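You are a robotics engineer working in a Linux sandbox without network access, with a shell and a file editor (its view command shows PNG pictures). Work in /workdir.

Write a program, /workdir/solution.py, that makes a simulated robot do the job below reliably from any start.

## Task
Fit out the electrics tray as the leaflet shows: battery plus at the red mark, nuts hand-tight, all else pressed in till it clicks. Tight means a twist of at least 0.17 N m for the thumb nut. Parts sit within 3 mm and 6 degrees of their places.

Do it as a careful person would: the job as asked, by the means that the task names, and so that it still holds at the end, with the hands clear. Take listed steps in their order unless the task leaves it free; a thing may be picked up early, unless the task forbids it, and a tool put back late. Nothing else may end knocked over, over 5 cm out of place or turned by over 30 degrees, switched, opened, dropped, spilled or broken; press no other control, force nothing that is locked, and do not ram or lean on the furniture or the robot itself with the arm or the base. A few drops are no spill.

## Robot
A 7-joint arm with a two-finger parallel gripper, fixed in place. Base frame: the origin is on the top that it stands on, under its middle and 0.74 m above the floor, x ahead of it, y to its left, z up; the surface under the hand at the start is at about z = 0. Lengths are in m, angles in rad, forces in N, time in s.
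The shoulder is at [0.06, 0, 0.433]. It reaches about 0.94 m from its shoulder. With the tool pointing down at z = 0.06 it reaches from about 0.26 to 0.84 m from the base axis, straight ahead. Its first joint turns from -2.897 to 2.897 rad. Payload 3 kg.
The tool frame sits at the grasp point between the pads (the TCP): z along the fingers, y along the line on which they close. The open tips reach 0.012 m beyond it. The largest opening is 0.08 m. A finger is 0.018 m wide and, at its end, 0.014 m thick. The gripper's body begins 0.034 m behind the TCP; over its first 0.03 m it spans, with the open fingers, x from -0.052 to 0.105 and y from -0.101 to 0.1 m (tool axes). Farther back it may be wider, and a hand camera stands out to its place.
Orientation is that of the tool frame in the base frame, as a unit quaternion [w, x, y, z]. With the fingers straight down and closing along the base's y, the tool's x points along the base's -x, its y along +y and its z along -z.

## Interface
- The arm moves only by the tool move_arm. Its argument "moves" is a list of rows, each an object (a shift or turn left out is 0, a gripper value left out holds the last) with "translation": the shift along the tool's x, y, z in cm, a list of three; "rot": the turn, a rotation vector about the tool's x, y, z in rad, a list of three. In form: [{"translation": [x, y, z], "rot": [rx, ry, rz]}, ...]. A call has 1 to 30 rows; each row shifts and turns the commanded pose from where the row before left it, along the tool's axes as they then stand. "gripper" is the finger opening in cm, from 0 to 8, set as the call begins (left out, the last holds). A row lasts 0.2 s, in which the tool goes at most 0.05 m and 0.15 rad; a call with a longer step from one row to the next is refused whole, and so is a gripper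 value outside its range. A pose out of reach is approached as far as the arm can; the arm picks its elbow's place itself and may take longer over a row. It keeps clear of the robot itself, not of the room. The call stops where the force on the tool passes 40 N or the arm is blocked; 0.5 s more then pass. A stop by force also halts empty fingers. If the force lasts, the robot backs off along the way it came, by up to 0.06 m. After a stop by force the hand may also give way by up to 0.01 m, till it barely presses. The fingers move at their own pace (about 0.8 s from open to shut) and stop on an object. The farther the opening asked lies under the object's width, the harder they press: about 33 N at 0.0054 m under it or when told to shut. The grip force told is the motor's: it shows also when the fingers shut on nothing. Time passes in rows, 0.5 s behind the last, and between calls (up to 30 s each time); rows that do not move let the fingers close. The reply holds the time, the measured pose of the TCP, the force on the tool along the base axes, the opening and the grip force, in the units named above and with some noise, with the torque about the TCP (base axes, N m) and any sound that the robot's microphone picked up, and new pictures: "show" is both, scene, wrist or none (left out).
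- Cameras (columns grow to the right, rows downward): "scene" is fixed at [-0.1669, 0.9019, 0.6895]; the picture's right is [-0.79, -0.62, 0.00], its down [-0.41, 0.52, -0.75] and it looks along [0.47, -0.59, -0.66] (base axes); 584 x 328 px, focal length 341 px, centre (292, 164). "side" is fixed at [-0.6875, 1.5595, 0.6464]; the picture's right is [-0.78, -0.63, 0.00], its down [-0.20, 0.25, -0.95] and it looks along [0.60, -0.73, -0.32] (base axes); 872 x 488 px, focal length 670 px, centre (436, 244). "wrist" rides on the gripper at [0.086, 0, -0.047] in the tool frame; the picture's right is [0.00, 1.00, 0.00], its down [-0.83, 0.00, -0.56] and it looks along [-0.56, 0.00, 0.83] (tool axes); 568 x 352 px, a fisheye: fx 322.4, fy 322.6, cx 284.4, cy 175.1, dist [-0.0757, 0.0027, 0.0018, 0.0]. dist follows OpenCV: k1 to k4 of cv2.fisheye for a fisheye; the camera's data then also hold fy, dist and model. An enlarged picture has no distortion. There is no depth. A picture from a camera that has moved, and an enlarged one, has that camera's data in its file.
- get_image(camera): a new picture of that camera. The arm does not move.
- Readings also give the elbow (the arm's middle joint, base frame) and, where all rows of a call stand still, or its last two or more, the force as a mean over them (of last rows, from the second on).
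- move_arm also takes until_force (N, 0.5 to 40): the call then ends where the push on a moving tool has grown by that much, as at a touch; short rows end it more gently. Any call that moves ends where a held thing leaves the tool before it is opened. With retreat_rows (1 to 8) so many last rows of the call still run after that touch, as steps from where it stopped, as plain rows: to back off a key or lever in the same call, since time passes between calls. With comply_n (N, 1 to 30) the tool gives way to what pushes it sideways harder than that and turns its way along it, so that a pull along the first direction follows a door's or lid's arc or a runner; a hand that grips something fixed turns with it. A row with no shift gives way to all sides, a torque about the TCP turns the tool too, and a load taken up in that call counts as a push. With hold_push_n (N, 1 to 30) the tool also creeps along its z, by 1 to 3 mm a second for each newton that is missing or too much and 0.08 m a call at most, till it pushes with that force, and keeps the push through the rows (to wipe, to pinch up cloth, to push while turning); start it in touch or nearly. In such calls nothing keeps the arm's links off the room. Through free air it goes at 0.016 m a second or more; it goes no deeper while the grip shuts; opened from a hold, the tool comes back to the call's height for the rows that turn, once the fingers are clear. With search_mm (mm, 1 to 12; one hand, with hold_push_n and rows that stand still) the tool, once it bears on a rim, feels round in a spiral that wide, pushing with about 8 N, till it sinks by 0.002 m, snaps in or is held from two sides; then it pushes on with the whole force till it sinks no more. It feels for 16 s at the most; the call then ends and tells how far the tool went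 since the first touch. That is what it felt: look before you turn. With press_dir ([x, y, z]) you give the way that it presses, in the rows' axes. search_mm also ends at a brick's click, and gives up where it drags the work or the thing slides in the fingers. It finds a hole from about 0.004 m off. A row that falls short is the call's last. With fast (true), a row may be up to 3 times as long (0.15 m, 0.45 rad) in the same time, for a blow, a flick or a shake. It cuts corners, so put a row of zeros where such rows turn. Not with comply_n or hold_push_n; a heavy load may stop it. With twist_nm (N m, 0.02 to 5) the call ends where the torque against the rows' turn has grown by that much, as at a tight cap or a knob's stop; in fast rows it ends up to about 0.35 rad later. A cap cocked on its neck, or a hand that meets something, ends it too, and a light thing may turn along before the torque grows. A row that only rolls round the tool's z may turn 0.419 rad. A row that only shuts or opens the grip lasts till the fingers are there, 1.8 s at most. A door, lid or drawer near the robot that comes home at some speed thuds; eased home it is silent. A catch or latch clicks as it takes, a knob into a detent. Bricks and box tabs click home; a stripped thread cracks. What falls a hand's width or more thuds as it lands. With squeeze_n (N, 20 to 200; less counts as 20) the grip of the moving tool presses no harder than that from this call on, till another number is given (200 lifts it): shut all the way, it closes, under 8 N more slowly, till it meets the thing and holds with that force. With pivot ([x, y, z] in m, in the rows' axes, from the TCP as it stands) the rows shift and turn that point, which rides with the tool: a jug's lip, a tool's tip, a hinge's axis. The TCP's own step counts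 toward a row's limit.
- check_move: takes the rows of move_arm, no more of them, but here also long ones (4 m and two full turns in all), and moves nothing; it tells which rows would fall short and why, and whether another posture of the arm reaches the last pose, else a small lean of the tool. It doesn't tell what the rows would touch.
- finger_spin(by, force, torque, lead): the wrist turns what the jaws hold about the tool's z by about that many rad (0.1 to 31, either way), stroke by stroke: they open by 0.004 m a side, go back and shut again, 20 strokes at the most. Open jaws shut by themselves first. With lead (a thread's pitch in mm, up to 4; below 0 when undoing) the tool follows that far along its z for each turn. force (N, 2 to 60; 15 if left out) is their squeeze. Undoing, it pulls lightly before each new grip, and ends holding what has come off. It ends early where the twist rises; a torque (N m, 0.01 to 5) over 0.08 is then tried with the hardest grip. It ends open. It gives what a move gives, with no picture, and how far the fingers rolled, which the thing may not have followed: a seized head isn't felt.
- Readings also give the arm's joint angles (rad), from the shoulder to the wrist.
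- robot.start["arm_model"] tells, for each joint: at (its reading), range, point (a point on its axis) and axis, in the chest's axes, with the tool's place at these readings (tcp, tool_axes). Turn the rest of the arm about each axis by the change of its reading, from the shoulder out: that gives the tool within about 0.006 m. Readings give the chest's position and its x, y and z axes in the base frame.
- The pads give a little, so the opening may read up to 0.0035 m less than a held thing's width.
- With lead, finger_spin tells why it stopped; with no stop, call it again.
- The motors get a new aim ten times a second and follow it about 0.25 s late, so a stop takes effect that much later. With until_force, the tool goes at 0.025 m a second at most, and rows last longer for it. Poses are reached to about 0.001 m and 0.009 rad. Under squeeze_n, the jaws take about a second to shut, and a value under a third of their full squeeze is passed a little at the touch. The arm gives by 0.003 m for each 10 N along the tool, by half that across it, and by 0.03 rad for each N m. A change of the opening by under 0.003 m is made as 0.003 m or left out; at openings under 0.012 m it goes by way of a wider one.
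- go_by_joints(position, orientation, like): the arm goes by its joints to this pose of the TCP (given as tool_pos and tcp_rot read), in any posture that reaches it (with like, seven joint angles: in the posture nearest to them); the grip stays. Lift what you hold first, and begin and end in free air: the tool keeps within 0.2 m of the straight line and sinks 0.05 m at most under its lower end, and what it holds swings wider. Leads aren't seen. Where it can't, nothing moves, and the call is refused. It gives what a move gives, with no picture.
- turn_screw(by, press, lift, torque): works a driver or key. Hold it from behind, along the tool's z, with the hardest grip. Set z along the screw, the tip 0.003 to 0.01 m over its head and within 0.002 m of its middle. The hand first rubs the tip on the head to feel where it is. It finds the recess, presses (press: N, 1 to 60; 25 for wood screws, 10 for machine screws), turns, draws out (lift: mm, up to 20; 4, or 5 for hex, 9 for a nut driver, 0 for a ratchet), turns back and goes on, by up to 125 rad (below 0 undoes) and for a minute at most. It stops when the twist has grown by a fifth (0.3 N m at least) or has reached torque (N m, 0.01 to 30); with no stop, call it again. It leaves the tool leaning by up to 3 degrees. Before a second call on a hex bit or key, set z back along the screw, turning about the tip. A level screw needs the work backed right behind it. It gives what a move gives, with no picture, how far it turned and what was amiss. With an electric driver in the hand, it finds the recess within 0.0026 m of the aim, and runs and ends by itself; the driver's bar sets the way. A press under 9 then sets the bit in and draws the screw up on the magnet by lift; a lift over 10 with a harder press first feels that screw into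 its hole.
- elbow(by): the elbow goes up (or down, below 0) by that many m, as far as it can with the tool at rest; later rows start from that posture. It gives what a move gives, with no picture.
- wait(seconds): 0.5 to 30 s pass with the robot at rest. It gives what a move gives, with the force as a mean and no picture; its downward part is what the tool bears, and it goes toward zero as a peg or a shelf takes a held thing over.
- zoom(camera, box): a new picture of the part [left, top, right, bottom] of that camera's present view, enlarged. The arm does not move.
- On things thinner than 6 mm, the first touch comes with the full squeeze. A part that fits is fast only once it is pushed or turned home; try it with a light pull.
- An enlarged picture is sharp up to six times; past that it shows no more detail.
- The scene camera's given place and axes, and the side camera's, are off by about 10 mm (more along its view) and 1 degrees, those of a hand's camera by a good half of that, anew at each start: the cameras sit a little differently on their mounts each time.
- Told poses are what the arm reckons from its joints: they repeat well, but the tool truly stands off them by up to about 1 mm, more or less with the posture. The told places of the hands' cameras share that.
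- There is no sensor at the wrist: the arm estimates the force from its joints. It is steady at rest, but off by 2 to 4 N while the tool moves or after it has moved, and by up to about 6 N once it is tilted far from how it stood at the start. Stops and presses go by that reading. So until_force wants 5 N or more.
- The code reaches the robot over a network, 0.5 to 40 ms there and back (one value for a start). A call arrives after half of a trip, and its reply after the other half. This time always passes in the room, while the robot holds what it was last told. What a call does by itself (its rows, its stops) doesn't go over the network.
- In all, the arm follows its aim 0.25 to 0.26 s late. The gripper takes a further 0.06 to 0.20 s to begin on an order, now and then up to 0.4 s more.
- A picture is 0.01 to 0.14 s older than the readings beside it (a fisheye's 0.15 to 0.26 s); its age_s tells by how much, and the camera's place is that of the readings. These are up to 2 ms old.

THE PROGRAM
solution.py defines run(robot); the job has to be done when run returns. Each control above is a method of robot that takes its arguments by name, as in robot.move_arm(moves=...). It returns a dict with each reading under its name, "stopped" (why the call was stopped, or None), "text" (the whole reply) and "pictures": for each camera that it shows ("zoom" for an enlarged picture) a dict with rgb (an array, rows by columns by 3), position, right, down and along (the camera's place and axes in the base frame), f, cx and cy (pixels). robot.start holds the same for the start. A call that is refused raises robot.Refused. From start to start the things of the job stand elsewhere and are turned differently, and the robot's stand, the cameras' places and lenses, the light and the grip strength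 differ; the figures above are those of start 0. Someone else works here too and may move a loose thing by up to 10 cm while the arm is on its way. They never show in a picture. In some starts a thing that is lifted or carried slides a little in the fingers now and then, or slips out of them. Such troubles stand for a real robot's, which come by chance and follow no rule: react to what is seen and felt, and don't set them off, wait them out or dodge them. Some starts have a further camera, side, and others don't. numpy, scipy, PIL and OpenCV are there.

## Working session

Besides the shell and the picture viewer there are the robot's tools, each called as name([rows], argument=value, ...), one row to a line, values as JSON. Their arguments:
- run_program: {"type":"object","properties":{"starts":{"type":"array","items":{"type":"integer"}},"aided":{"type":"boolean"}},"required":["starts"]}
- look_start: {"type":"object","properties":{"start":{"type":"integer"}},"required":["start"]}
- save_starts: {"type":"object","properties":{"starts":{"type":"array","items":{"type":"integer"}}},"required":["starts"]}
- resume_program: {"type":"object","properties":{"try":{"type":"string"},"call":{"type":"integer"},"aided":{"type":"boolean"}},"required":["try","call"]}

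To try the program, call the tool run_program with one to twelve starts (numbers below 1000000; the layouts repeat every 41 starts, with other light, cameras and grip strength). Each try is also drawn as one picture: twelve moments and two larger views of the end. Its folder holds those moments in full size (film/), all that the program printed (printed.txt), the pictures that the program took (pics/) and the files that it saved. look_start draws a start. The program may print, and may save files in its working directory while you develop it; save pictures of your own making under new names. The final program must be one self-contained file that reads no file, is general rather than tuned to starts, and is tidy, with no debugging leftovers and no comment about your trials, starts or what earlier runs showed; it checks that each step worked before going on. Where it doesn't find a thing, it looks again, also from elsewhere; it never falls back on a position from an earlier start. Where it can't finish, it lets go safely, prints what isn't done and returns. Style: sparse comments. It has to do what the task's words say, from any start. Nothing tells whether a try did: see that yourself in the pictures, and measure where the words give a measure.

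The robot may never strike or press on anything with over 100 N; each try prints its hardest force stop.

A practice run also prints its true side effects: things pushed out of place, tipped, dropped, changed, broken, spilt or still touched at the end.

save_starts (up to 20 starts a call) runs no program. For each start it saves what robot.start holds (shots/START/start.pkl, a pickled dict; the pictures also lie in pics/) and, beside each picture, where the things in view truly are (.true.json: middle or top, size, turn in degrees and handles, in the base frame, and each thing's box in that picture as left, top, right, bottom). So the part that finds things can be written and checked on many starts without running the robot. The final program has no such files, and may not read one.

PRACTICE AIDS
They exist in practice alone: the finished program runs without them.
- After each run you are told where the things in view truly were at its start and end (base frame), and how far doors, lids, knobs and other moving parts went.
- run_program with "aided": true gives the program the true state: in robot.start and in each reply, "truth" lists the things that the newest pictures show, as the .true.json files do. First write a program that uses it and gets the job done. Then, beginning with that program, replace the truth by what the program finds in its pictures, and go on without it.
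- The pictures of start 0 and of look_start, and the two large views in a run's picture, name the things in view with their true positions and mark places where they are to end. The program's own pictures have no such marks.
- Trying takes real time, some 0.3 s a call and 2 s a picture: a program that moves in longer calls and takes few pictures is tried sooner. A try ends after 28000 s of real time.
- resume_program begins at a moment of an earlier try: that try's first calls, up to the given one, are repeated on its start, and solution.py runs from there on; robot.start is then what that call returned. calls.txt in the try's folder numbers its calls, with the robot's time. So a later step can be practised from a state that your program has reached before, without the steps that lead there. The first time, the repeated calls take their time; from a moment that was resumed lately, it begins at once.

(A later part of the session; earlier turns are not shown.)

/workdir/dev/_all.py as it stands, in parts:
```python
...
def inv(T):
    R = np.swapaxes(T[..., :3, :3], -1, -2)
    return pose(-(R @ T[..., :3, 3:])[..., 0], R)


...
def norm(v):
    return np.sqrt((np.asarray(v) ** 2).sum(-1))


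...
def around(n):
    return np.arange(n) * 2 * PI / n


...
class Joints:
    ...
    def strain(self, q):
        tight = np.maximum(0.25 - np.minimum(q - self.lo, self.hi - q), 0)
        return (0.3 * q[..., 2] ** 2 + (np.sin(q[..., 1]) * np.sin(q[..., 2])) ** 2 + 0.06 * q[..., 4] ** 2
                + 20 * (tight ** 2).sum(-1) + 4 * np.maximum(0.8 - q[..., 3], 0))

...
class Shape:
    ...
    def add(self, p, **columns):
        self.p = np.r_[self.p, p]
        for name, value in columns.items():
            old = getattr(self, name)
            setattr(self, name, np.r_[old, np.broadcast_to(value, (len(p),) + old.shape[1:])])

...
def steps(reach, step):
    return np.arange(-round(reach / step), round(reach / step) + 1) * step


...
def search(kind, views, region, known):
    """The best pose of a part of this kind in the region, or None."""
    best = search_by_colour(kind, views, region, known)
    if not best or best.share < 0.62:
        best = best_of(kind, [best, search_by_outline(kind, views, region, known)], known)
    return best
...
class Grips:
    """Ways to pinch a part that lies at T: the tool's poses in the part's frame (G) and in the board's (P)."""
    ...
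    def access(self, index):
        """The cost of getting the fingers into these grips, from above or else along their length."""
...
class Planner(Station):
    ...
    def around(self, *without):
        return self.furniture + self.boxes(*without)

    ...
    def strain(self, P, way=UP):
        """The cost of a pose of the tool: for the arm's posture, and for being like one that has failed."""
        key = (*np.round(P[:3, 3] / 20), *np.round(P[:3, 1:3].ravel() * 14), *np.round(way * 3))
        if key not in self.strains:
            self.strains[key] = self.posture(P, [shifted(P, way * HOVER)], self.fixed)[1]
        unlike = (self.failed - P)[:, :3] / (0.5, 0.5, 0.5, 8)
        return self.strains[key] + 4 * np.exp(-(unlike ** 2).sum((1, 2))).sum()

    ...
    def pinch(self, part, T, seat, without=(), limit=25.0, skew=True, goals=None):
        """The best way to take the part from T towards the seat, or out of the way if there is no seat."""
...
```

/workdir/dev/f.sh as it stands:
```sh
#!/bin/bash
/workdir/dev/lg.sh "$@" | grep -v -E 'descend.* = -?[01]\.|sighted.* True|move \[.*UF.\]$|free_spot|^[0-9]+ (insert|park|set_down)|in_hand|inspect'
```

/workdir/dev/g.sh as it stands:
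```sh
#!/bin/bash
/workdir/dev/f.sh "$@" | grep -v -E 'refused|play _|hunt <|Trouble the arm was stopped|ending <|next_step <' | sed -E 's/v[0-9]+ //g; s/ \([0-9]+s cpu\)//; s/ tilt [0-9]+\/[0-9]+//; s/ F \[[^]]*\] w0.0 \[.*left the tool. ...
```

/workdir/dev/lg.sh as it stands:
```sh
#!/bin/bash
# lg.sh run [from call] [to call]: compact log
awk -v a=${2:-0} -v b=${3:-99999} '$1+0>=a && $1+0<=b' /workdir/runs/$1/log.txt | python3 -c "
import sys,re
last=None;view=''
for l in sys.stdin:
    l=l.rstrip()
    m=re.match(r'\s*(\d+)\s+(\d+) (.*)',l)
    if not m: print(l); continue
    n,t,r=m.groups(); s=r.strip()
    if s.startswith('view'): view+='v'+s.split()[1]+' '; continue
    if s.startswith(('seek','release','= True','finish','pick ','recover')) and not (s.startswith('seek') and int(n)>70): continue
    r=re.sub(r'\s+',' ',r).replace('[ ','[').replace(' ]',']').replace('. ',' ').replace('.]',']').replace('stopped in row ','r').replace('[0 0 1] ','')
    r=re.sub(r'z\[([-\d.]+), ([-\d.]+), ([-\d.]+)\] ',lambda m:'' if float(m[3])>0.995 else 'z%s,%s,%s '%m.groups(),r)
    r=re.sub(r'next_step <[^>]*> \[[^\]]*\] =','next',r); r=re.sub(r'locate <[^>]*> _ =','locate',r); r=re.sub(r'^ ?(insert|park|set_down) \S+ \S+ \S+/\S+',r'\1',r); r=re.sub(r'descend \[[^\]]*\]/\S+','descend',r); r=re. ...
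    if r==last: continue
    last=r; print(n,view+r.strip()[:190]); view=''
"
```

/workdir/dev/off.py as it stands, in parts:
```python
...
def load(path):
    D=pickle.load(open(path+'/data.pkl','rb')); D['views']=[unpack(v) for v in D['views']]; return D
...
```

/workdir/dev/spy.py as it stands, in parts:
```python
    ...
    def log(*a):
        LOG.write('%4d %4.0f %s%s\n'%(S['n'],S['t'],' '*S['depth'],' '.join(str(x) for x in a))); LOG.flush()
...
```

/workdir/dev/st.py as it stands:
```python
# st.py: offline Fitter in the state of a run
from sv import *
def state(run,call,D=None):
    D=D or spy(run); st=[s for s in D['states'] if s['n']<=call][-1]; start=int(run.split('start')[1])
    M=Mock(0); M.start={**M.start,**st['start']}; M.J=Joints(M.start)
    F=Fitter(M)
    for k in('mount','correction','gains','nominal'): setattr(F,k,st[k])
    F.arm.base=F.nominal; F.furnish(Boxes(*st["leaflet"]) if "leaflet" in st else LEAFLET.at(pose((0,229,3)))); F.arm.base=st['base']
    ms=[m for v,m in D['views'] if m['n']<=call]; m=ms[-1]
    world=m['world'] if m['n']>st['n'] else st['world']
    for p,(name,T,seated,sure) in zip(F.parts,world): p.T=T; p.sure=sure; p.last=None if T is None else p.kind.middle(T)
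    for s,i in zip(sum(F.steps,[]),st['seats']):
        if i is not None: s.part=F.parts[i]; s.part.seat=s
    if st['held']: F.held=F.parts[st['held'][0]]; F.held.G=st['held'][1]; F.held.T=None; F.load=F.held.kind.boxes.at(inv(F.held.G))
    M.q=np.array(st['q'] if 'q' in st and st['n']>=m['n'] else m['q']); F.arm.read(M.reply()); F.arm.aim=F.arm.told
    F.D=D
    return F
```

```bash
cd /workdir; cat runs/046_start120/printed.txt | cut -c1-200;  head -19 runs/046_start120/log.txt | tail -6| cut -c1-120; dev/g.sh 046_start120 | head -130
```

```text
SEGMENT 3
Setback: the arm found no way to a place
Setback: the arm was stopped on its way
Setback: the fingers missed the 30 A fuse
robot 3490 s, real 4245 s, cpu 356 s, calls 2486
  56   63 seek 30 A fuse Find([176.3  18.8  11.5] z[0.23, 0.97, -0.0] 0.91 R)  1s
  56   63 seek 15 A fuse Find([385.8  39.8   2.8] z[-0.55, 0.84, -0.0] 0.86 R)  1s
  56   63 seek 10 A fuse Find([359.   88.2  11.7] z[-0.38, -0.92, 0.0] 0.91 R)  1s
  56   63 seek 10 A fuse Find([242.5 -10.   19. ] z[-0.0, 0.0, 1.0] 0.77 R)  1s
  56   63 seek 20 A fuse Find([ -86.4 -147.1    2.2] z[0.25, 0.97, -0.0] 0.82 R)  1s
  56   63 seek 5 A fuse Find([228.3  10.9  11.6] z[-0.85, -0.53, 0.0] 0.78 R)  2s
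0 SEGMENT 3
56 ###### [30 A fuse -8]
56 next (6.5 30 A fuse P=[176.5 19.7 23.3]/y-103,t0 floor w19 )
71 !set_down Trouble the arm found no way to a place
76 !set_down Trouble the arm found no way to a place
82 !set_down Trouble the arm found no way to a place
88 !set_down Trouble the arm found no way to a place
94 !set_down Trouble the arm found no way to a place
99 go_b [-234.5 91.8 445.1] DROP
99 ###### [20 A fuse -28]
107 seek 30 A fuse ([-256.5 56.9 11.4] z0.58,0.81,-0.0 0.91 R) 0s
107 next (8.5 20 A fuse P=[-86.4 -147.1 14.8]/y-14,t-20 floor w19 )
128 next (2.4 20 A fuse P=[-257.1 -87.1 23.9]/y-67,t55 Slot304^3 w19 )
159 locate ([303.8 -9.9 18.4] 0.77 R) ERR[-0.2 0.1 0.4]
159 next (1.6 20 A fuse P=[303.8 -9.9 35.7]/y-90,t0 Seat-28^0 w5 )
171 go_b [126.1 126 371.7] DROP
181 seek 20 A fuse ([134.3 114.3 18.4] z0.09,-1.0,0.0 0.77 R) 0s
181 next (8.8 20 A fuse P=[134.2 116 23.6]/y-84,t0 floor w5 )
204 next (5.4 20 A fuse P=[-272.5 -84.7 26.3]/y-157,t50 Slot-98^3 w5 )
238 locate ([-98.6 -46.9 33.8] z-0.43,0.01,0.9 0.72 R) ERR[-0.6 0.1 -0.2]
238 next (5.5 20 A fuse P=[-100.2 -46.8 52.1]/y-181,t25 Slot-78^1 w19 )
268 locate ([-77.7 -48.3 34.3] 0.81 R) ERR[0.3 -0.3 0.3]
268 next (1.8 20 A fuse P=[-77.7 -48.3 52.4]/y-269,t5 Seat-28^0 w5 )
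286 move [-28.4 -48.9 53] F [-4.2 2 11.7] w3.7 ['heard: snap']
286 drive = -0.67
291 ###### [10 A fuse -48]
291 next (3.1 10 A fuse P=[250.1 -9.9 36.2]/y0,t15 Seat-48^0 w19 )
315 drive = 0.37
320 ###### [15 A fuse -68]
320 next (6.5 15 A fuse P=[386.8 38.4 14.8]/y-236,t5 floor w19 )
343 next (2.6 15 A fuse P=[-247.4 -77.1 24.5]/y-202,t45 Slot304^3 w19 )
371 locate ([303.2 -10 18.1] z-0.19,-0.0,0.98 0.90 R) ERR[-0.8 0 0.1]
371 next (1.4 15 A fuse P=[296.2 -10.1 35]/y0,t-10 Seat-68^0 w19 )
387 = False
398 drive = 0.12
403 ###### [10 A fuse -88]
403 next (4.6 10 A fuse P=[355.7 80.1 24.3]/y67,t-20 Slot-98^5 w19 )
421 = False
432 next (2.6 10 A fuse P=[-265.2 -77.7 25.1]/y-202,t45 Slot304^2 w19 )
437 sighted 10 A fuse False ([-257.8 -79.7 11.5] z-0.93,0.38,0.0 0.30 R) ERR[-5.8 3.3 -0.5] moved 1.5
437 = False
443 locate ([-251.4 -82.2 12.4] z-0.92,0.38,0.0 0.91 R) ERR[0.6 0.8 0.4]
443 next (2.6 10 A fuse P=[-261.8 -77.9 25.4]/y-202,t45 Slot304^3 w19 )
473 locate ([303.2 -9.8 18.2] z-0.19,-0.0,0.98 0.90 R) ERR[-0.8 0.2 0.2]
473 next (1.3 10 A fuse P=[296.2 -9.9 35.1]/y-178,t10 Seat-88^0 w19 )
494 drive = 0.02
499 ###### [5 A fuse -108]
499 next (14.0 5 A fuse P=[225.5 20.7 26.1]/y30,t0 drag->[259.7 109.8 26.1]/y-2,t0 w0 )
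507 locate ([228.1 10.7 11.5] z-0.85,-0.52,0.0 0.94 R) ERR[0.1 -0.3 -0.5]
507 next (12.8 5 A fuse P=[230.1 17.6 26]/y-30,t0 drag->[242.5 100.2 26]/y34,t0 w0 )
507 slide (12.8 5 A fuse P=[230.1 17.6 26]/y-30,t0 drag->[242.5 100.2 26]/y34,t0 w0 )
518 move [220.5 49.2 25.8] F [-2 2 1.6] w0.0 ['r20: the force on the tool passed its limit at 40 N (the readings are from after th
526 locate ([224.1 36.8 11.4] z-0.51,-0.86,0.0 0.93 R) ERR[0.1 -0.2 -0.6]
526 next (11.5 5 A fuse P=[222.3 33.8 25.9]/y-180,t0 drag->[255.3 108.8 25.9]/y-115,t0 w0 )
526 slide (11.5 5 A fuse P=[222.3 33.8 25.9]/y-180,t0 drag->[255.3 108.8 25.9]/y-115,t0 w0 )
536 move [222.3 50.6 26.4] F [-1.3 0.6 1] w0.0 ['r11: the force on the tool passed its limit at 40 N (the readings are from after 
543 locate ([223.8 51.7 11.5] z-0.51,-0.86,0.0 0.87 R) ERR[-0.2 -0.3 -0.5]
543 next (10.7 5 A fuse P=[222 52.7 26]/y0,t0 drag->[251.4 102.5 26]/y64,t0 w0 )
543 slide (10.7 5 A fuse P=[222 52.7 26]/y0,t0 drag->[251.4 102.5 26]/y64,t0 w0 )
554 move [225.8 78.6 26.4] F [-1.3 0.9 0.7] w0.0 ['r15: the force on the tool passed its limit at 40 N (the readings are from afte
561 locate ([226.2 74.1 11.4] z-0.7,-0.71,0.0 0.91 R) ERR[0.2 0.1 0.4]
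561 next (9.0 5 A fuse P=[224.8 75.4 25.9]/y-15,t0 drag->[249.5 97.9 25.9]/y33,t0 w0 )
561 slide (9.0 5 A fuse P=[224.8 75.4 25.9]/y-15,t0 drag->[249.5 97.9 25.9]/y33,t0 w0 )
570 move [244.3 92.2 26.1] F [-2.1 0.2 0.7] w0.0 ['r14: the force on the tool passed its limit at 40 N (the readings are from afte
577 locate ([243.1 86.6 11.4] z-0.71,-0.71,0.0 0.91 R) ERR[0.1 -0.4 -0.6]
577 next (8.1 5 A fuse P=[239 90.7 22.9]/y-225,t0 floor w19 )
602 next (2.2 5 A fuse P=[-259.7 -87.4 23.9]/y-89,t55 Slot304^3 w19 )
630 locate ([303.7 -9.9 18.4] 0.89 R) ERR[-0.3 0.1 0.4]
630 next (1.2 5 A fuse P=[295.3 -10 34.5]/y-179,t5 Seat-108^0 w19 )
650 drive = -0.10
655 ###### [30 A fuse -8]
655 next (11.9 30 A fuse P=[-254.5 64.8 28.1]/y-90,t17 drag->[-337.5 76.8 28.1]/y-90,t17 w0 )
664 locate ([-256.1 57.3 11.3] z0.58,0.81,-0.0 0.83 R) ERR[-0.1 0.3 -0.7]
664 next (12.1 30 A fuse P=[-254.1 65.2 27.9]/y-90,t17 drag->[-343.7 80 27.9]/y-106,t17 w0 )
664 slide (12.1 30 A fuse P=[-254.1 65.2 27.9]/y-90,t17 drag->[-343.7 80 27.9]/y-106,t17 w0 )
672 move [-302.1 74.8 28.3] F [-1.1 3.1 -1] w0.3 ['r19: the force on the tool passed its limit at 40 N (the readings are from afte
681 locate ([-302.1 65.4 11.7] z0.58,0.81,-0.0 0.92 R) ERR[-0.1 0.4 -0.3]
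681 next (9.7 30 A fuse P=[-300.5 68.4 24.3]/y-102,t20 floor w23 SKEW)
707 next (2.5 30 A fuse P=[-277 -147.3 15.5]/y-67,t45 Slot304^3 w19 )
738 locate ([303.2 -9.8 18.1] z-0.19,-0.0,0.98 0.93 R) ERR[-0.8 0.2 0.1]
738 next (3.7 30 A fuse P=[300.1 -9.9 34.3]/y-269,t10 Seat-8^0 w5 )
749 go_b [203.8 12.9 119.7] DROP
757 seek 30 A fuse ([226.5 5.9 15.7] z-0.54,-0.77,0.33 0.88 free) 1s
763 locate ([226.5 6.1 15.7] z-0.54,-0.77,0.34 0.89 free) ERR[0.5 0.1 -0.3]
763 next (11.6 30 A fuse P=[224.3 4.8 32.5]/y11,t40 floor w25 SKEW)
776 !pick Trouble the fingers missed the 30 A fuse
783 locate ([226 4.6 16] z-0.17,-0.98,0.07 0.85 free) ERR[-0 -0.4 -0]
783 next (9.1 30 A fuse P=[229 5 28.4]/y-189,t-25 floor w19 )
809 next (1.9 30 A fuse P=[-243.2 -87.3 23.9]/y-112,t55 Slot304^3 w19 )
835 locate ([303.2 -9.9 18.1] z-0.19,-0.0,0.98 0.92 R) ERR[-0.8 0.1 0.1]
835 next (3.8 30 A fuse P=[300 -10 35]/y-269,t11 Seat-8^0 w5 )
849 = False
857 drive = -5.82
866 drive = -7.06
877 drive = -6.69
888 drive = -7.70
899 drive = -6.00
910 drive = -4.28
921 drive = -6.19
932 drive = -7.37
933 = False
941 drive = -8.35
952 drive = -7.81
963 drive = -7.39
974 drive = -6.93
985 drive = -7.10
996 drive = -7.95
1007 drive = -7.82
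1017 drive = -7.98
1018 = False
1029 next (3.2 30 A fuse P=[-255.4 -92.2 27.5]/y-67,t60 Seat-8^0 w5 )
1034 sighted 30 A fuse False ([-261.4 -77.3 18.5] z0.38,-0.93,-0.0 0.02 R) ERR[-22.4 85.7 9.5] moved 0.5
1034 = False
1041 locate ([-261.2 -77.3 18.5] z0.37,-0.93,0.0 0.03 R) ERR[-22.2 85.7 9.5]
1051 seek 30 A fuse ([-239.4 -163.1 9.2] z-0.0,-0.0,-1.0 0.88 R) 0s
1051 next (12.4 30 A fuse P=[-237.2 -157.9 13.6]/y-112,t0 floor w19 )
1077 locate ([-286 -134.6 2.5] z0.71,-0.71,-0.0 0.94 R) ERR[1 -0.6 -0.5]
1077 next (3.6 30 A fuse P=[-278 -142.6 15.5]/y-44,t45 Slot304^3 w19 )
1110 locate ([303.2 -9.9 18.1] z-0.19,-0.0,0.98 0.93 R) ERR[-0.8 0.1 0.1]
1110 next (3.8 30 A fuse P=[300 -9.9 35]/y-269,t11 Seat-8^0 w5 )
1128 drive = -5.87
1136 drive = -6.12
1145 drive = -2.97
1154 drive = -2.96
1163 drive = -2.16
1172 drive = -2.13
1183 drive = -5.87
1194 drive = -1.95
1195 = False
1206 drive = -7.37
```

```bash
cd /workdir; dev/lg.sh 046_start120 835 900 | cut -c1-200; dev/lg.sh 046_start120 56 99 | cut -c1-170 | awk '!/refused/ || c++<14'
```

```text
835 v111 locate ([303.2 -9.9 18.1] z-0.19,-0.0,0.98 0.92 R) ERR[-0.8 0.1 0.1] tilt 10/16
835 next (3.8 30 A fuse P=[300 -10 35]/y-269,t11 Seat-8^0 w5 )
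839 v112 sighted 30 A fuse True ([303 -10 18.1] z-0.19,0.0,0.98 0.72 R) ERR[-1 -0 0.1] tilt 10/16 moved 0.3
839 play _ = -1.28
842 descend 10.30 = 0.69
845 insert [30 A fuse -8]
849 v113 in_hand 1.38 shift [-0.5 -1.3 -0.3] turn [-0.3 -0.3 -0.3] w3.7 ERR[0.3 0.3 -0.6] tilt 0/0
849 = False
849 ending <30 A fuse None> 5.14 [30 A fuse -8] = (4.0 Seat-8^0 )
849 insert [30 A fuse -8]
853 v114 in_hand 0.64 shift [-0.1 1 9.7] turn [0.2 -1.1 0.4] w3.7 ERR[-1.3 0.4 -10.3] tilt 1/1
857 drive = -5.82
861 v115 in_hand 0.80 shift [0.1 1.5 2.1] turn [-0.4 -0.7 0.2] w3.7 ERR[0.3 0.4 -12.1] tilt 0/2
866 drive = -7.06
870 v116 in_hand 0.86 shift [0.2 -0 -1.7] turn [-0.1 -0.2 0.2] w3.7 ERR[-0.4 0.6 -10.8] tilt 0/3
877 drive = -6.69
881 v117 in_hand 0.88 shift [-0.4 -0.4 5.3] turn [-0.5 6.2 0.5] w3.7 ERR[-0.4 2.1 -16.5] tilt 6/3
888 drive = -7.70
892 v118 in_hand 0.82 shift [0.2 0.4 -0.1] turn [-0.2 -0.2 0.1] w3.7 ERR[-0.1 -0.3 -15.9] tilt 0/4
899 move [-7.8 -47.2 61.2] F [-0.7 -0.2 -0.1] w3.7 ['r12: UF']
899 drive = -6.00
56 ###### [30 A fuse -8]
56 next (6.5 30 A fuse P=[176.5 19.7 23.3]/y-103,t0 floor w19 )
60 v12 sighted 30 A fuse True ([176.3 19.4 11.5] z0.23,0.97,-0.0 0.90 R) ERR[0.3 0.4 -0.5] tilt 90/90 moved 0.6
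63 descend 4.00 = 0.47
66 set_down [30 A fuse -8]
66 free_spot <30 A fuse None> [13 0 2.5]/y0,t90 19.00 [176.7 20.2 58.4] [30 A fuse -8] = [-255 -92 11.5]/y-67,t90
67 !refused go_by_joints it found no way there; nothing moved [0.72, 0.48, -0.92, 2.62, -2.06, -0.43, -0.95] [1.26, 0.2, 0.0, 2.53, -0.0, 0.41, -2.28]
67 !refused go_by_joints it found no way there; nothing moved [0.72, 0.48, -0.92, 2.62, -2.06, -0.43, -0.95] [0.88, 0.48, -0.37, 2.54, -1.05, -0.1, -1.64]
67 !refused go_by_joints it found no way there; nothing moved [0.72, 0.48, -0.92, 2.62, -2.06, -0.43, -0.95] [0.51, 0.15, 0.05, 2.68, -0.67, 0.14, -2.05]
68 !refused go_by_joints it found no way there; nothing moved [1.0, 0.44, -1.2, 2.59, -2.29, -0.55, -0.7] [1.26, 0.45, 0.0, 2.48, -0.0, 0.21, -2.28]
68 !refused go_by_joints it found no way there; nothing moved [1.0, 0.44, -1.2, 2.59, -2.29, -0.55, -0.7] [0.89, 0.39, -0.37, 2.53, -1.18, -0.08, -1.55]
68 !refused go_by_joints it found no way there; nothing moved [1.0, 0.44, -1.2, 2.59, -2.29, -0.55, -0.7] [0.64, 0.19, -0.09, 2.64, -0.85, 0.06, -1.9]
68 !refused go_by_joints it found no way there; nothing moved [1.0, 0.44, -1.2, 2.59, -2.29, -0.55, -0.7] [1.13, 0.56, -0.6, 2.49, -1.15, -0.24, -1.49]
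68 !refused go_by_joints it found no way there; nothing moved [1.0, 0.44, -1.2, 2.59, -2.29, -0.55, -0.7] [1.26, 0.2, 0.0, 2.53, -0.0, 0.41, -2.28]
68 !refused go_by_joints it found no way there; nothing moved [1.0, 0.44, -1.2, 2.59, -2.29, -0.55, -0.7] [0.59, -0.08, 0.06, 2.71, -0.33, 0.26, -2.34]
68 !refused go_by_joints it found no way there; nothing moved [1.0, 0.44, -1.2, 2.59, -2.29, -0.55, -0.7] [0.67, -0.33, 0.02, 2.65, -0.17, 0.57, -2.48]
69 !refused go_by_joints it found no way there; nothing moved [1.14, 0.0, -0.14, 2.1, -2.3, -0.55, -0.7] [0.89, 0.39, -0.37, 2.53, -1.18, -0.08, -1.55]
69 !refused go_by_joints it found no way there; nothing moved [1.14, 0.0, -0.14, 2.1, -2.3, -0.55, -0.7] [1.26, 0.68, -0.0, 2.39, -0.0, 0.07, -2.28]
69 !refused go_by_joints it found no way there; nothing moved [1.14, 0.0, -0.14, 2.1, -2.3, -0.55, -0.7] [1.2, 0.34, -0.07, 2.25, -1.15, -0.24, -1.49]
69 !refused go_by_joints it found no way there; nothing moved [1.14, 0.0, -0.14, 2.1, -2.3, -0.55, -0.7] [1.26, 0.45, 0.0, 2.48, -0.0, 0.21, -2.28]
71 !set_down Trouble the arm found no way to a place
71 ending <30 A fuse None> 19.00 [30 A fuse -8] = (12.3 floor )
71 set_down [30 A fuse -8]
71 free_spot <30 A fuse None> [13 0 2.5]/y0,t90 19.00 [-341.2 -153.1 451.7] [30 A fuse -8] = [-285 -68 11.5]/y-247,t90
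76 !set_down Trouble the arm found no way to a place
76 ending <30 A fuse None> 19.00 [30 A fuse -8] = (12.3 floor )
76 set_down [30 A fuse -8]
76 free_spot <30 A fuse None> [13 0 2.5]/y0,t90 19.00 [-238.9 -147.1 524.8] [30 A fuse -8] = [-275 -128 2.5]/y67,t90
82 !set_down Trouble the arm found no way to a place
82 ending <30 A fuse None> 19.00 [30 A fuse -8] = (12.3 floor )
82 set_down [30 A fuse -8]
82 free_spot <30 A fuse None> [13 0 2.5]/y0,t90 19.00 [-230.3 -118.9 519.9] [30 A fuse -8] = [-267 -220 2.5]/y0,t90
88 !set_down Trouble the arm found no way to a place
88 ending <30 A fuse None> 19.00 [30 A fuse -8] = (12.3 floor )
88 set_down [30 A fuse -8]
88 free_spot <30 A fuse None> [13 0 2.5]/y0,t90 19.00 [-213.6 -69.3 521.1] [30 A fuse -8] = [-280 -207 2.5]/y-269,t90
94 !set_down Trouble the arm found no way to a place
94 ending <30 A fuse None> 19.00 [30 A fuse -8] = (12.3 floor )
94 set_down [30 A fuse -8]
94 free_spot <30 A fuse None> [13 0 2.5]/y0,t90 19.00 [-188.7 -15.4 526.3] [30 A fuse -8] = [-292 -85 11.5]/y-157,t90
99 go_b [-234.5 91.8 445.1] F [-1.8 2.3 -0.6] w0.0 ['heard: thud', 'stopped: the held thing left the tool']
99 !set_down Trouble the arm was stopped on its way
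99 ###### [20 A fuse -28]
99 hunt <30 A fuse None>
```

```bash
cd /workdir/dev; export OMP_NUM_THREADS=1 OPENBLAS_NUM_THREADS=1; OV=1 SZ=440 COLS=3 python3 sv.py 046_start120 113:25 114:25 115:25 2>&1 | tail -3; cp ../viz/a.png ../viz/b.png;  OV=0 SZ=440 COLS=3 python3 sv.py 046_start120 113:25 114:25 115:25; python3 -c "
import cv2,numpy as np
cv2.imwrite('../viz/a.png',np.vstack([cv2.imread('../viz/a.png'),cv2.imread('../viz/b.png')]))"
python3 - <<'E'
import glob,re,numpy as np,collections
c=collections.Counter(); ex=collections.defaultdict(list)
for p in sorted(glob.glob('/workdir/runs/04*/log.txt')):
    seen=set()
    for l in open(p):
        m=re.search(r'^\s*(\d+).*!refused go_by_joints (.*?) (\[.*?\]) (\[.*?\])',l)
        if m:
            a,b=eval(m[3]),eval(m[4])
            if m[1] in seen: continue
            seen.add(m[1])
            k=(abs(a[4])>1.5,abs(b[4])>1.5); c[k]+=1; ex[k].append((p.split('/')[-2],m[1],a,b))
print(c)
for k in ex:
    print(k)
    for e in ex[k][::max(1,len(ex[k])//14)]: print('  ',*e)
E
python3 -c "
import pickle;s=pickle.load(open('/workdir/shots/0/start.pkl','rb'));print(s['arm_model']['range'])"
```

```text
Counter({(True, False): 171, (False, True): 22, (False, False): 17, (True, True): 13})
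(True, True)
   044_start104 635 [0.93, 0.65, -0.03, 2.44, -1.78, 0.76, -0.07] [-0.39, 0.08, 0.07, 2.93, 1.85, 0.53, -2.92]
   044_start49 236 [0.29, 0.34, -0.12, 2.79, 2.07, 0.13, -2.85] [1.36, 0.31, -1.07, 2.92, 2.4, 0.24, -1.97]
   044_start81 200 [0.41, 0.0, 0.01, 2.1, -2.21, -0.48, -0.42] [1.03, 0.47, -0.01, 2.62, -2.01, 0.39, -3.25]
   044_start81 201 [0.42, -0.45, -0.0, 2.4, -2.21, -0.47, -0.41] [0.72, 0.24, 0.0, 2.36, -2.11, -0.04, -1.84]
   044_start81 202 [0.38, 0.0, 0.04, 2.1, -2.2, -0.47, -0.43] [0.72, 0.01, -0.01, 2.51, -2.11, -0.04, -1.83]
   044_start81 204 [0.7, -0.45, 0.0, 2.4, -2.12, -0.04, -1.83] [1.03, 0.47, -0.01, 2.62, -2.01, 0.39, -3.25]
   046_start121 200 [-0.27, 0.0, -0.34, 2.53, 2.25, -0.25, -0.16] [0.45, 0.44, -0.26, 2.69, 2.12, 0.02, -0.97]
   046_start121 825 [0.87, -0.02, -0.04, 2.46, -1.86, -0.07, 0.74] [0.71, -0.03, -0.03, 2.81, -2.38, -0.29, 1.46]
   046_start145 68 [-0.54, 0.51, -0.07, 2.77, -2.56, 0.87, 0.15] [-0.4, 0.26, 0.05, 2.86, 1.96, 0.56, -3.1]
   046_start145 69 [-0.54, 0.15, -0.14, 2.9, -2.49, 0.7, -0.05] [-0.39, 0.53, 0.01, 2.72, 2.11, 0.63, -3.32]
   046_start94 303 [-1.4, 0.0, -0.04, 2.1, 2.39, -0.47, 0.69] [-0.53, 0.09, 0.13, 2.16, 2.28, -0.33, -2.23]
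   046_start94 309 [-1.22, -0.0, -0.04, 2.1, 2.32, -0.48, 0.76] [-0.4, 0.09, 0.09, 2.17, 2.26, -0.33, -1.4]
   046_start98 165 [1.31, -0.13, -0.04, 2.73, -2.19, 0.46, -0.58] [-0.96, 0.54, 0.03, 2.81, 2.28, 0.81, -3.24]
(True, False)
   044_start118 573 [-0.08, 0.41, -0.05, 2.44, -1.83, 0.74, -0.37] [-1.53, 0.11, 0.04, 2.89, 1.44, 0.6, -2.89]
   044_start57 248 [0.16, 0.39, -0.14, 2.7, 1.96, 0.1, -2.37] [-0.27, 0.54, 0.0, 2.93, 0.03, -0.33, -1.86]
   044_start79 179 [0.63, 0.0, 0.03, 2.1, -2.18, -0.45, -0.5] [0.72, -0.02, 0.04, 2.59, -0.64, -0.06, -1.85]
   044_start80 69 [0.44, 0.53, -0.21, 2.74, 2.37, 0.16, 1.0] [-0.7, 0.29, 0.27, 2.89, -1.11, 0.14, -2.49]
   044_start81 190 [0.53, 0.0, 0.04, 2.1, -2.2, -0.5, -0.43] [0.71, 0.01, 0.03, 2.53, -0.68, -0.04, -1.73]
   046_start108 769 [-1.14, 0.35, -0.13, 2.77, -2.21, -0.06, -3.49] [-0.98, -0.0, 0.91, 2.81, -0.06, 0.41, -2.03]
   046_start120 78 [1.05, -0.45, 0.01, 2.4, -2.33, -0.53, -0.66] [1.22, 0.35, 0.02, 2.23, -1.17, -0.23, 0.56]
   046_start120 90 [0.82, -0.45, 0.01, 2.4, -2.3, -0.54, -0.7] [1.19, 0.35, 0.02, 2.24, -1.16, -0.24, 0.44]
   046_start121 194 [-1.12, 0.39, 1.22, 2.64, 2.32, -0.52, 0.72] [-0.65, 0.34, 0.19, 2.86, -1.25, 0.12, -2.45]
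   046_start121 835 [0.48, -0.45, 0.01, 2.4, -2.26, -0.31, 1.32] [0.62, -0.04, 0.08, 2.5, -0.81, 0.1, -0.58]
   046_start90 416 [1.26, -0.45, 0.02, 2.4, -2.32, -0.48, -1.52] [1.36, 0.36, 0.02, 2.21, -1.17, -0.19, -2.39]
   046_start94 271 [-1.53, 0.52, 0.89, 2.55, 2.09, -0.46, 1.01] [0.33, 0.21, -0.01, 2.52, -0.0, 0.41, -2.82]
   046_start94 283 [-1.85, 0.0, -0.07, 2.1, 2.29, -0.46, 0.83] [-1.92, -0.45, 0.0, 2.4, 0.0, 1.1, 0.83]
   046_start94 295 [-1.55, -0.0, -0.04, 2.1, 2.31, -0.47, 0.78] [-0.42, 0.0, 0.0, 2.1, 1.16, -0.21, 0.17]
   046_start94 308 [-1.27, -0.45, -0.02, 2.4, 2.33, -0.48, 0.75] [1.07, 0.38, -1.49, 2.42, 0.87, 0.15, 0.16]
(False, False)
   044_start43 668 [-0.51, 0.33, 0.03, 2.8, 1.35, 0.09, -3.09] [-0.7, 0.53, 0.01, 2.88, 0.04, -0.26, 0.1]
   044_start43 827 [-0.37, 0.42, 0.37, 2.85, 1.0, -0.28, 0.09] [-0.31, 0.41, -0.23, 2.81, -1.2, -0.21, -0.31]
   044_start49 804 [-0.17, 0.87, -0.02, 1.91, -0.47, 1.19, -0.23] [0.35, 0.11, -0.4, 2.91, 1.35, 0.65, -2.92]
   044_start57 564 [-0.25, 0.52, -0.05, 2.93, -0.07, -0.31, -1.82] [-0.92, 0.27, 1.06, 2.99, -0.65, 0.18, -1.57]
   044_start57 565 [-0.25, 0.28, -0.06, 3.01, -0.09, -0.15, -1.82] [-0.92, 0.27, 1.06, 2.99, -0.65, 0.18, -1.57]
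   044_start57 566 [-0.32, 0.15, 0.02, 2.92, -0.09, 0.08, -1.81] [-0.69, 0.16, 0.89, 3.0, -0.51, 0.14, -1.66]
   044_start57 2630 [0.88, 0.0, -0.08, 2.1, 0.62, 0.01, -1.48] [-0.75, 0.46, 1.15, 3.01, -0.72, 0.25, -1.61]
   044_start57 2631 [0.23, -0.1, 0.41, 2.45, 0.16, 0.4, -1.7] [-0.75, 0.46, 1.15, 3.01, -0.72, 0.25, -1.61]
   044_start57 2632 [0.01, 0.15, 0.54, 2.69, -0.22, 0.24, -1.7] [-0.75, 0.46, 1.15, 3.01, -0.72, 0.25, -1.61]
   044_start57 2633 [-0.24, 0.27, 0.75, 2.83, -0.44, 0.18, -1.68] [-0.75, 0.46, 1.15, 3.01, -0.72, 0.25, -1.61]
   044_start57 2634 [-0.54, 0.34, 1.02, 2.91, -0.56, 0.2, -1.65] [-0.33, 0.49, 0.72, 2.95, -0.85, 0.11, -1.52]
   044_start67 198 [0.9, 0.37, -0.33, 2.69, 0.73, 0.24, -0.87] [1.19, 0.73, -0.28, 2.57, 1.26, -0.25, 0.52]
   044_start67 260 [1.06, 0.7, -0.19, 2.58, 1.22, -0.3, 0.5] [0.37, 0.09, -0.08, 2.64, 0.54, 0.7, -2.53]
   044_start67 649 [0.93, 0.0, -0.13, 2.08, -1.25, -0.26, -0.9] [0.38, 0.46, 0.0, 2.73, 0.01, -0.05, -0.41]
   046_start121 222 [0.25, 0.39, -0.04, 2.81, 1.45, -0.06, 0.77] [-0.1, 0.27, 0.01, 3.01, 0.08, -0.12, -3.4]
   046_start90 314 [-0.36, 0.87, -0.02, 1.84, 0.02, 1.22, -0.01] [-0.57, 0.28, 0.02, 2.85, 1.01, 0.68, -3.13]
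   046_start94 311 [-0.16, 0.12, -0.03, 2.44, 1.5, -0.27, 1.24] [0.77, 0.68, 0.06, 2.52, 0.56, -0.07, 1.83]
(False, True)
   044_start57 79 [-0.72, 0.34, 0.18, 2.84, -1.18, 0.12, -2.48] [0.3, 0.44, -0.22, 2.67, 2.05, 0.0, -0.89]
   044_start57 150 [-0.34, 0.43, 0.36, 2.83, 1.21, -0.26, 0.36] [0.08, 0.38, -0.07, 2.71, 1.94, 0.08, -2.45]
   044_start57 244 [-0.3, 0.43, 0.33, 2.83, 1.24, -0.25, 0.42] [0.12, 0.38, -0.1, 2.7, 1.97, 0.09, -2.39]
   044_start57 275 [-0.35, 0.43, 0.36, 2.84, 1.18, -0.27, 0.39] [0.08, 0.38, -0.08, 2.71, 1.94, 0.08, -2.45]
   044_start57 300 [-0.34, 0.42, 0.36, 2.84, 1.18, -0.27, 0.39] [0.08, 0.38, -0.07, 2.71, 1.94, 0.08, -2.45]
   044_start57 537 [1.52, 0.56, -0.48, 2.96, -0.23, -0.41, -1.82] [0.83, 0.14, -0.13, 2.87, -1.64, 0.1, -0.81]
   044_start57 538 [1.69, 0.25, -0.73, 2.93, -0.21, -0.08, -1.95] [0.65, 0.49, 0.1, 2.65, -2.21, 0.2, -0.2]
   044_start80 73 [-0.61, 0.33, 0.18, 2.86, -1.2, 0.11, -2.42] [0.45, 0.44, -0.25, 2.69, 2.11, 0.01, -0.87]
   044_start80 86 [-0.1, 0.51, -0.0, 2.95, 0.01, -0.33, -0.21] [0.06, 0.18, 0.1, 2.86, 1.64, -0.02, -1.58]
   044_start80 348 [-0.1, 0.28, -0.01, 3.02, -0.01, -0.15, -0.2] [0.31, 0.4, -0.18, 2.69, 2.15, 0.08, -2.1]
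   044_start81 650 [-0.97, -0.89, 0.5, 2.92, 0.47, 1.0, -0.34] [-0.74, 0.45, 0.08, 2.74, -2.3, 0.23, 0.07]
   044_start81 970 [-0.39, 0.52, -0.01, 2.66, -0.05, -0.04, -2.44] [1.14, 0.38, -0.98, 2.8, -1.94, -0.34, -1.0]
   046_start121 176 [-0.12, 0.28, 0.01, 3.01, 0.03, -0.13, -0.22] [0.32, 0.4, -0.19, 2.69, 2.15, 0.08, -2.09]
   046_start121 822 [1.06, -0.09, 0.0, 2.88, 0.1, 0.44, -2.77] [0.71, -0.03, -0.03, 2.81, -2.38, -0.29, 1.46]
   046_start121 823 [1.21, -0.59, -0.17, 2.86, -0.41, 0.59, -1.29] [0.71, -0.03, -0.03, 2.81, -2.38, -0.29, 1.46]
   046_start121 824 [0.96, 0.0, 0.0, 2.1, -1.38, 0.15, 0.08] [0.71, -0.03, -0.03, 2.81, -2.38, -0.29, 1.46]
   046_start145 420 [0.82, 0.49, -0.05, 2.42, -1.33, 0.79, -0.34] [-0.41, 0.26, 0.06, 2.85, 1.97, 0.56, -3.1]
   046_start84 331 [0.93, 0.44, -0.12, 2.56, -1.4, 0.83, -0.18] [-0.31, 0.25, 0.03, 2.84, 2.01, 0.47, -3.06]
   046_start90 149 [0.68, -0.13, -0.4, 2.94, 0.38, 0.52, 0.96] [1.78, 0.69, -0.15, 2.38, 1.85, -0.44, -0.2]
   046_start90 150 [0.56, -0.46, -0.35, 2.93, 0.11, 0.82, 1.19] [1.92, 0.84, -0.25, 2.37, 1.68, -0.33, 0.06]
   046_start90 151 [1.2, 0.19, -0.26, 2.65, 0.88, 0.24, 0.64] [1.92, 0.84, -0.25, 2.37, 1.68, -0.33, 0.06]
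   046_start98 222 [0.41, 0.0, -0.08, 2.1, 0.0, 1.1, 0.24] [0.75, 0.33, -0.2, 2.81, -1.61, -0.06, -0.97]
[[-2.86234, 2.86234], [-1.72788, 1.72788], [-2.86234, 2.86234], [0.10472, 3.03687], [-2.86234, 2.86234], [-0.57596, 3.12414], [-3.64774, 2.07694]]
```

View /workdir/viz/a.png

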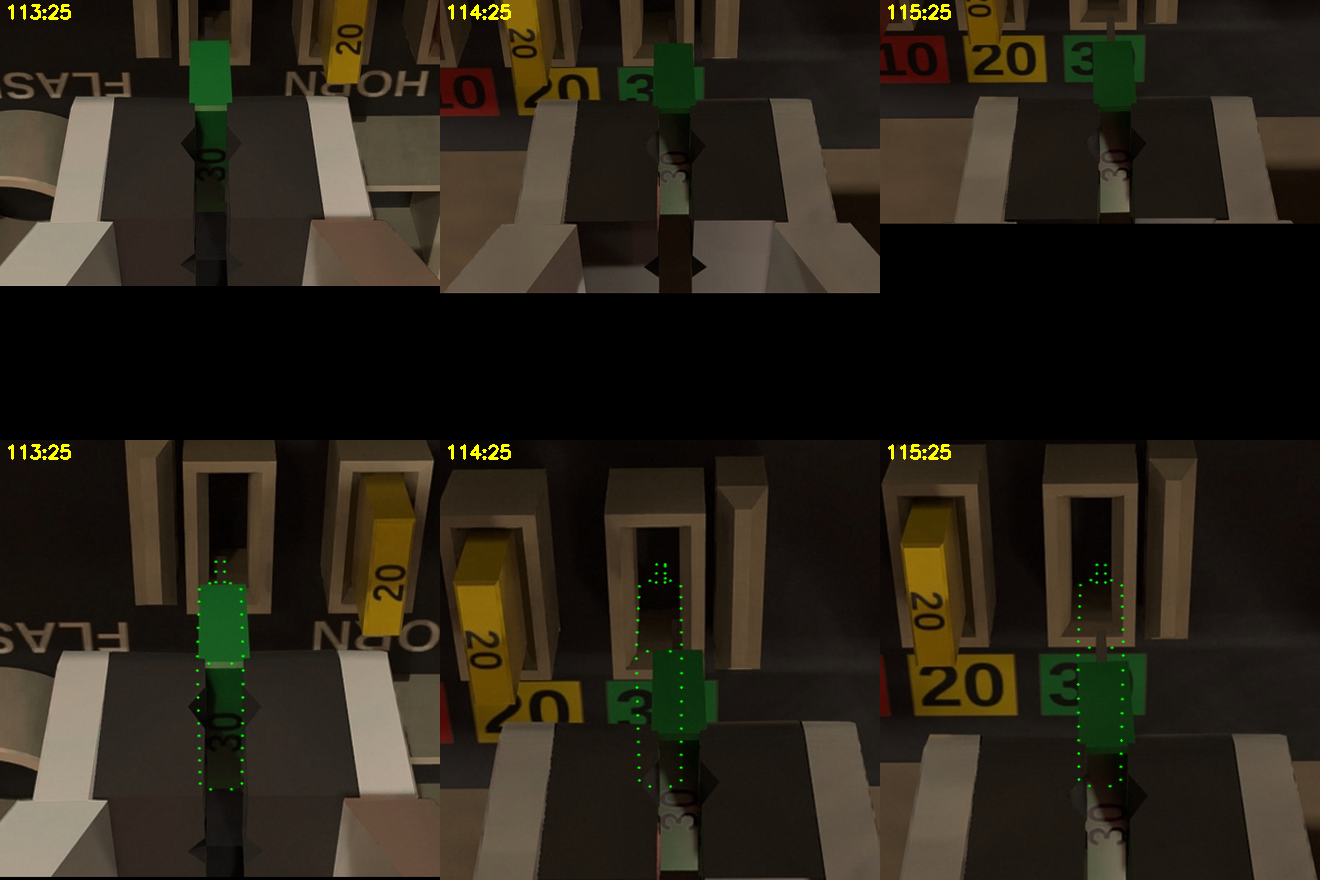

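```bash
cd /workdir/dev; export OMP_NUM_THREADS=1 OPENBLAS_NUM_THREADS=1; python3 - <<'E'
import glob,re,numpy as np
rows=[]
for p in sorted(glob.glob('/workdir/runs/04[3-6]*/log.txt')):
    kind=''
    for l in open(p):
        m=re.search(r'pick Plan\([\d.-]+ (.*?) P=',l)
        if m: kind=m[1]
        m=re.search(r'^\s*(\d+).*in_hand ([\d.-]+) shift \[(.*?)\].*ERR\[(.*?)\]',l)
        if m:
            e=np.array(m[4].split(),float); s=np.array(m[3].split(),float)
            rows.append((p.split('/')[-2],m[1],kind,float(m[2]),np.linalg.norm(e),np.linalg.norm(s)))
for grp in ('A fuse','relay','regulator','ignition','battery','bar','nut','cap'):
    r=[x for x in rows if grp in x[2] and x[4]<60]
    s=np.array([x[3] for x in r]); e=np.array([x[4] for x in r])
    print(grp,len(r),np.percentile(s,[2,10,25,50,90]).round(2),[(lo,int(((s>=lo)&(s<hi)).sum()),int(((s>=lo)&(s<hi)&(e>3.5)).sum())) for lo,hi in ((-9,.55),(.55,.8),(.8,1),(1,1.2),(1.2,3))])
E
cat > e.py <<'E'
from st import *
F=state('046_start121',727)
p=F.parts[1]; seat=F.steps[1][0]
print(inv(F.arm.base)@p.T)
g=Grips(p.kind,p.T,F.around(p),False)
acc=g.access(np.arange(len(g.G)))
o=np.argsort(g.cost+acc)
for i in o[:400:25]: print(g.cost[i].round(1),acc[i].round(1),g.P[i,:3,3].round(),g.P[i,:3,2].round(2),F.strain(g.P[i],g.ways[i]))
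print(F.pinch(p,p.T,seat).cost)
E
python3 e.py; grep -A3 '###### \[fuse cover' ../runs/046_start90/log.txt | cut -c1-170 | head -5;  grep  'seek fuse cover' ../runs/046_start90/log.txt; sed -n 1,50p sim.py
```

```text
A fuse 617 [0.45 0.69 0.77 0.87 1.58] [(-9, 25, 13), (0.55, 163, 51), (0.8, 207, 46), (1, 18, 14), (1.2, 204, 40)]
relay 45 [0.5  0.73 0.83 1.21 1.64] [(-9, 2, 2), (0.55, 6, 0), (0.8, 13, 0), (1, 1, 0), (1.2, 23, 1)]
regulator 46 [0.56 0.64 0.7  0.8  1.46] [(-9, 0, 0), (0.55, 23, 19), (0.8, 5, 1), (1, 11, 11), (1.2, 7, 0)]
ignition 30 [0.69 0.76 0.9  1.23 1.67] [(-9, 0, 0), (0.55, 5, 1), (0.8, 7, 1), (1, 1, 0), (1.2, 17, 3)]
battery 12 [0.73 0.76 0.8  1.43 1.53] [(-9, 0, 0), (0.55, 3, 0), (0.8, 1, 0), (1, 0, 0), (1.2, 8, 0)]
bar 33 [0.81 0.86 0.95 1.6  1.71] [(-9, 0, 0), (0.55, 0, 0), (0.8, 9, 0), (1, 0, 0), (1.2, 24, 12)]
nut 49 [0.52 0.62 0.75 0.78 1.43] [(-9, 4, 4), (0.55, 22, 6), (0.8, 8, 5), (1, 0, 0), (1.2, 15, 0)]
cap 37 [0.72 0.78 0.86 1.27 1.54] [(-9, 0, 0), (0.55, 4, 0), (0.8, 8, 1), (1, 3, 0), (1.2, 22, 0)]
[[  0.     1.    -0.   212.25]
 [ -1.     0.     0.    23.76]
 [  0.     0.     1.     8.82]
 [  0.     0.     0.     1.  ]]
6.8 inf [328. -72.  23.] [ 0.87 -0.   -0.5 ] inf
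2.9 inf [284. -72.  36.] [ 0.87 -0.   -0.5 ] 0.07715876700352968
3.0 inf [240. -72.  38.] [ 0.87 -0.   -0.5 ] 0.049408605641456195
7.2 inf [197. -72.  41.] [ 0.87 -0.   -0.5 ] 0.03068126834752294
7.4 inf [299. -72.  41.] [ 0.79 -0.   -0.61] 0.5669979065193943
1.6 inf [240. -72.  24.] [ 0.79 -0.   -0.61] 0.07054324872270148
3.1 inf [197. -72.  26.] [ 0.79 -0.   -0.61] 0.04330776763202916
2.6 inf [299. -72.  29.] [ 0.71 -0.   -0.71] inf
1.0 inf [255. -72.  32.] [ 0.71 -0.   -0.71] 0.19719294388562097
2.7 inf [211. -72.  34.] [ 0.71 -0.   -0.71] 0.09125318788998317
3.9 inf [313. -72.  37.] [ 0.61 -0.   -0.79] 0.5968228517010907
3.0 inf [270. -72.  39.] [ 0.61 -0.   -0.79] inf
6.4 inf [226. -72.  42.] [ 0.61 -0.   -0.79] 0.32758843088352974
3.1 inf [313. -72.  24.] [ 0.5  -0.   -0.87] inf
1.2 inf [270. -72.  27.] [ 0.5  -0.   -0.87] 0.4106540721804738
1.7 inf [226. -72.  29.] [ 0.5  -0.   -0.87] 0.31806168713950556
inf
 499  757 ###### [fuse cover -58]
 499  757 next_step <fuse cover [255.  -72.1  19.9]> [fuse cover -58] = Plan(15.1 fuse cover P=[ 255.  -104.9   34.1]/y89,t48 push[ 0.  32.5  0. ]  ) (5s cpu)
 499  757 inspect <fuse cover [255.  -72.1  19.9]>
 505  769  view 64 (1001, 1109) drift [ 0.4 -0.5  0.7] tool [319.6 -28.4 167.9]/y-145,t-9
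--
  57   64 seek fuse cover Find([255.  -72.1  19.9] z[-0.0, 0.0, 1.0] 0.82 R)  1s
# planner-only simulation on detected poses
from det import *
def deg(P): return '%+d'%round(np.degrees(np.arccos(np.clip(-P[2,2],-1,1)))*np.sign(P[2,0]+1e-9))
def setup(st):
    S=Planner(Mock(st if os.path.exists('/workdir/shots/%d'%st) else 0)); S.set_board(board_of(st)); S.furnish(Boxes(*pickle.load(open('leaf.pkl','rb'))[st]))
    for i,d in enumerate(pickle.load(open('det_%d.pkl'%st,'rb'))):
        p=Part(ORDER[i][1]); p.T=d[1]; S.parts.append(p)
    return S
def simulate(st,only=None):
    S=setup(st); out=[]; t00=time.time(); n=0
    for k,seat in enumerate(sum(leaflet(),[])):
        cands=[p for p in S.parts if p.kind is seat.kind and not p.seat and p.T is not None]
        if not cands: continue
        part=cands[0]; log=[]; t0=time.time()
        for step in range(7 if only is None or k in only else 0):
            S.slots={}
            plan=S.next_step(part,seat)
            if plan.cost==np.inf: log.append('STUCK'); break
            p=plan.part; nm='' if p is part else '[%s]'%p.kind.name[:7]; n+=1
            if plan.push is not None: p.T=shifted(p.T,plan.push-unit(plan.push)*2.5); log.append('%spush%s:%.1f'%(nm,plan.push[:2].round(),plan.cost)); continue
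            f='f' if p.kind in FUSES.values() and plan.width<9 else ''
            if plan.goal is seat: log.append('%s%s>%s:%.1f'%(f,deg(plan.P),deg(plan.end@plan.G),plan.cost)); break
            p.moves+=1; p.G=plan.G
            if plan.goal:
                log.append('%s%s>%s^%.0f@S%d:%.1f'%(f,deg(plan.P),deg(plan.end@plan.G),plan.end[2,3]-plan.goal.T[2,3],plan.goal.T[0,3],plan.cost)); p.T=plan.goal.T; continue
            T0=p.T; p.T=None
            try: T=S.free_spot(p,plan.end,plan.width,p.kind.middle(T0),seat if p is part else None)
            except Trouble: log.append('NOSPOT'); break
            p.T=T; log.append('%s%s%s%s>%s@%d,%d%s:%.1f'%(nm,f,'' if plan.flush else '~',deg(plan.P),deg(T@plan.G),*p.kind.middle(T)[:2],'U' if T[2,2]>.9 else 'L',plan.cost))
        part.T=seat.T; part.seat=seat
        if log: out.append('%s %s%s'%(seat.kind.name[:6].strip(),' '.join(log),' (%.0fs)'%(time.time()-t0) if time.time()-t0>8 else ''))
    print(st,'%.0fs'%(time.time()-t00),n,' | '.join(out),flush=True)
if __name__=='__main__':
    only=None if sys.argv[1]=='all' else list(map(int,sys.argv[1].split(',')))
    for st in sys.argv[2:]: simulate(int(st),only)
```

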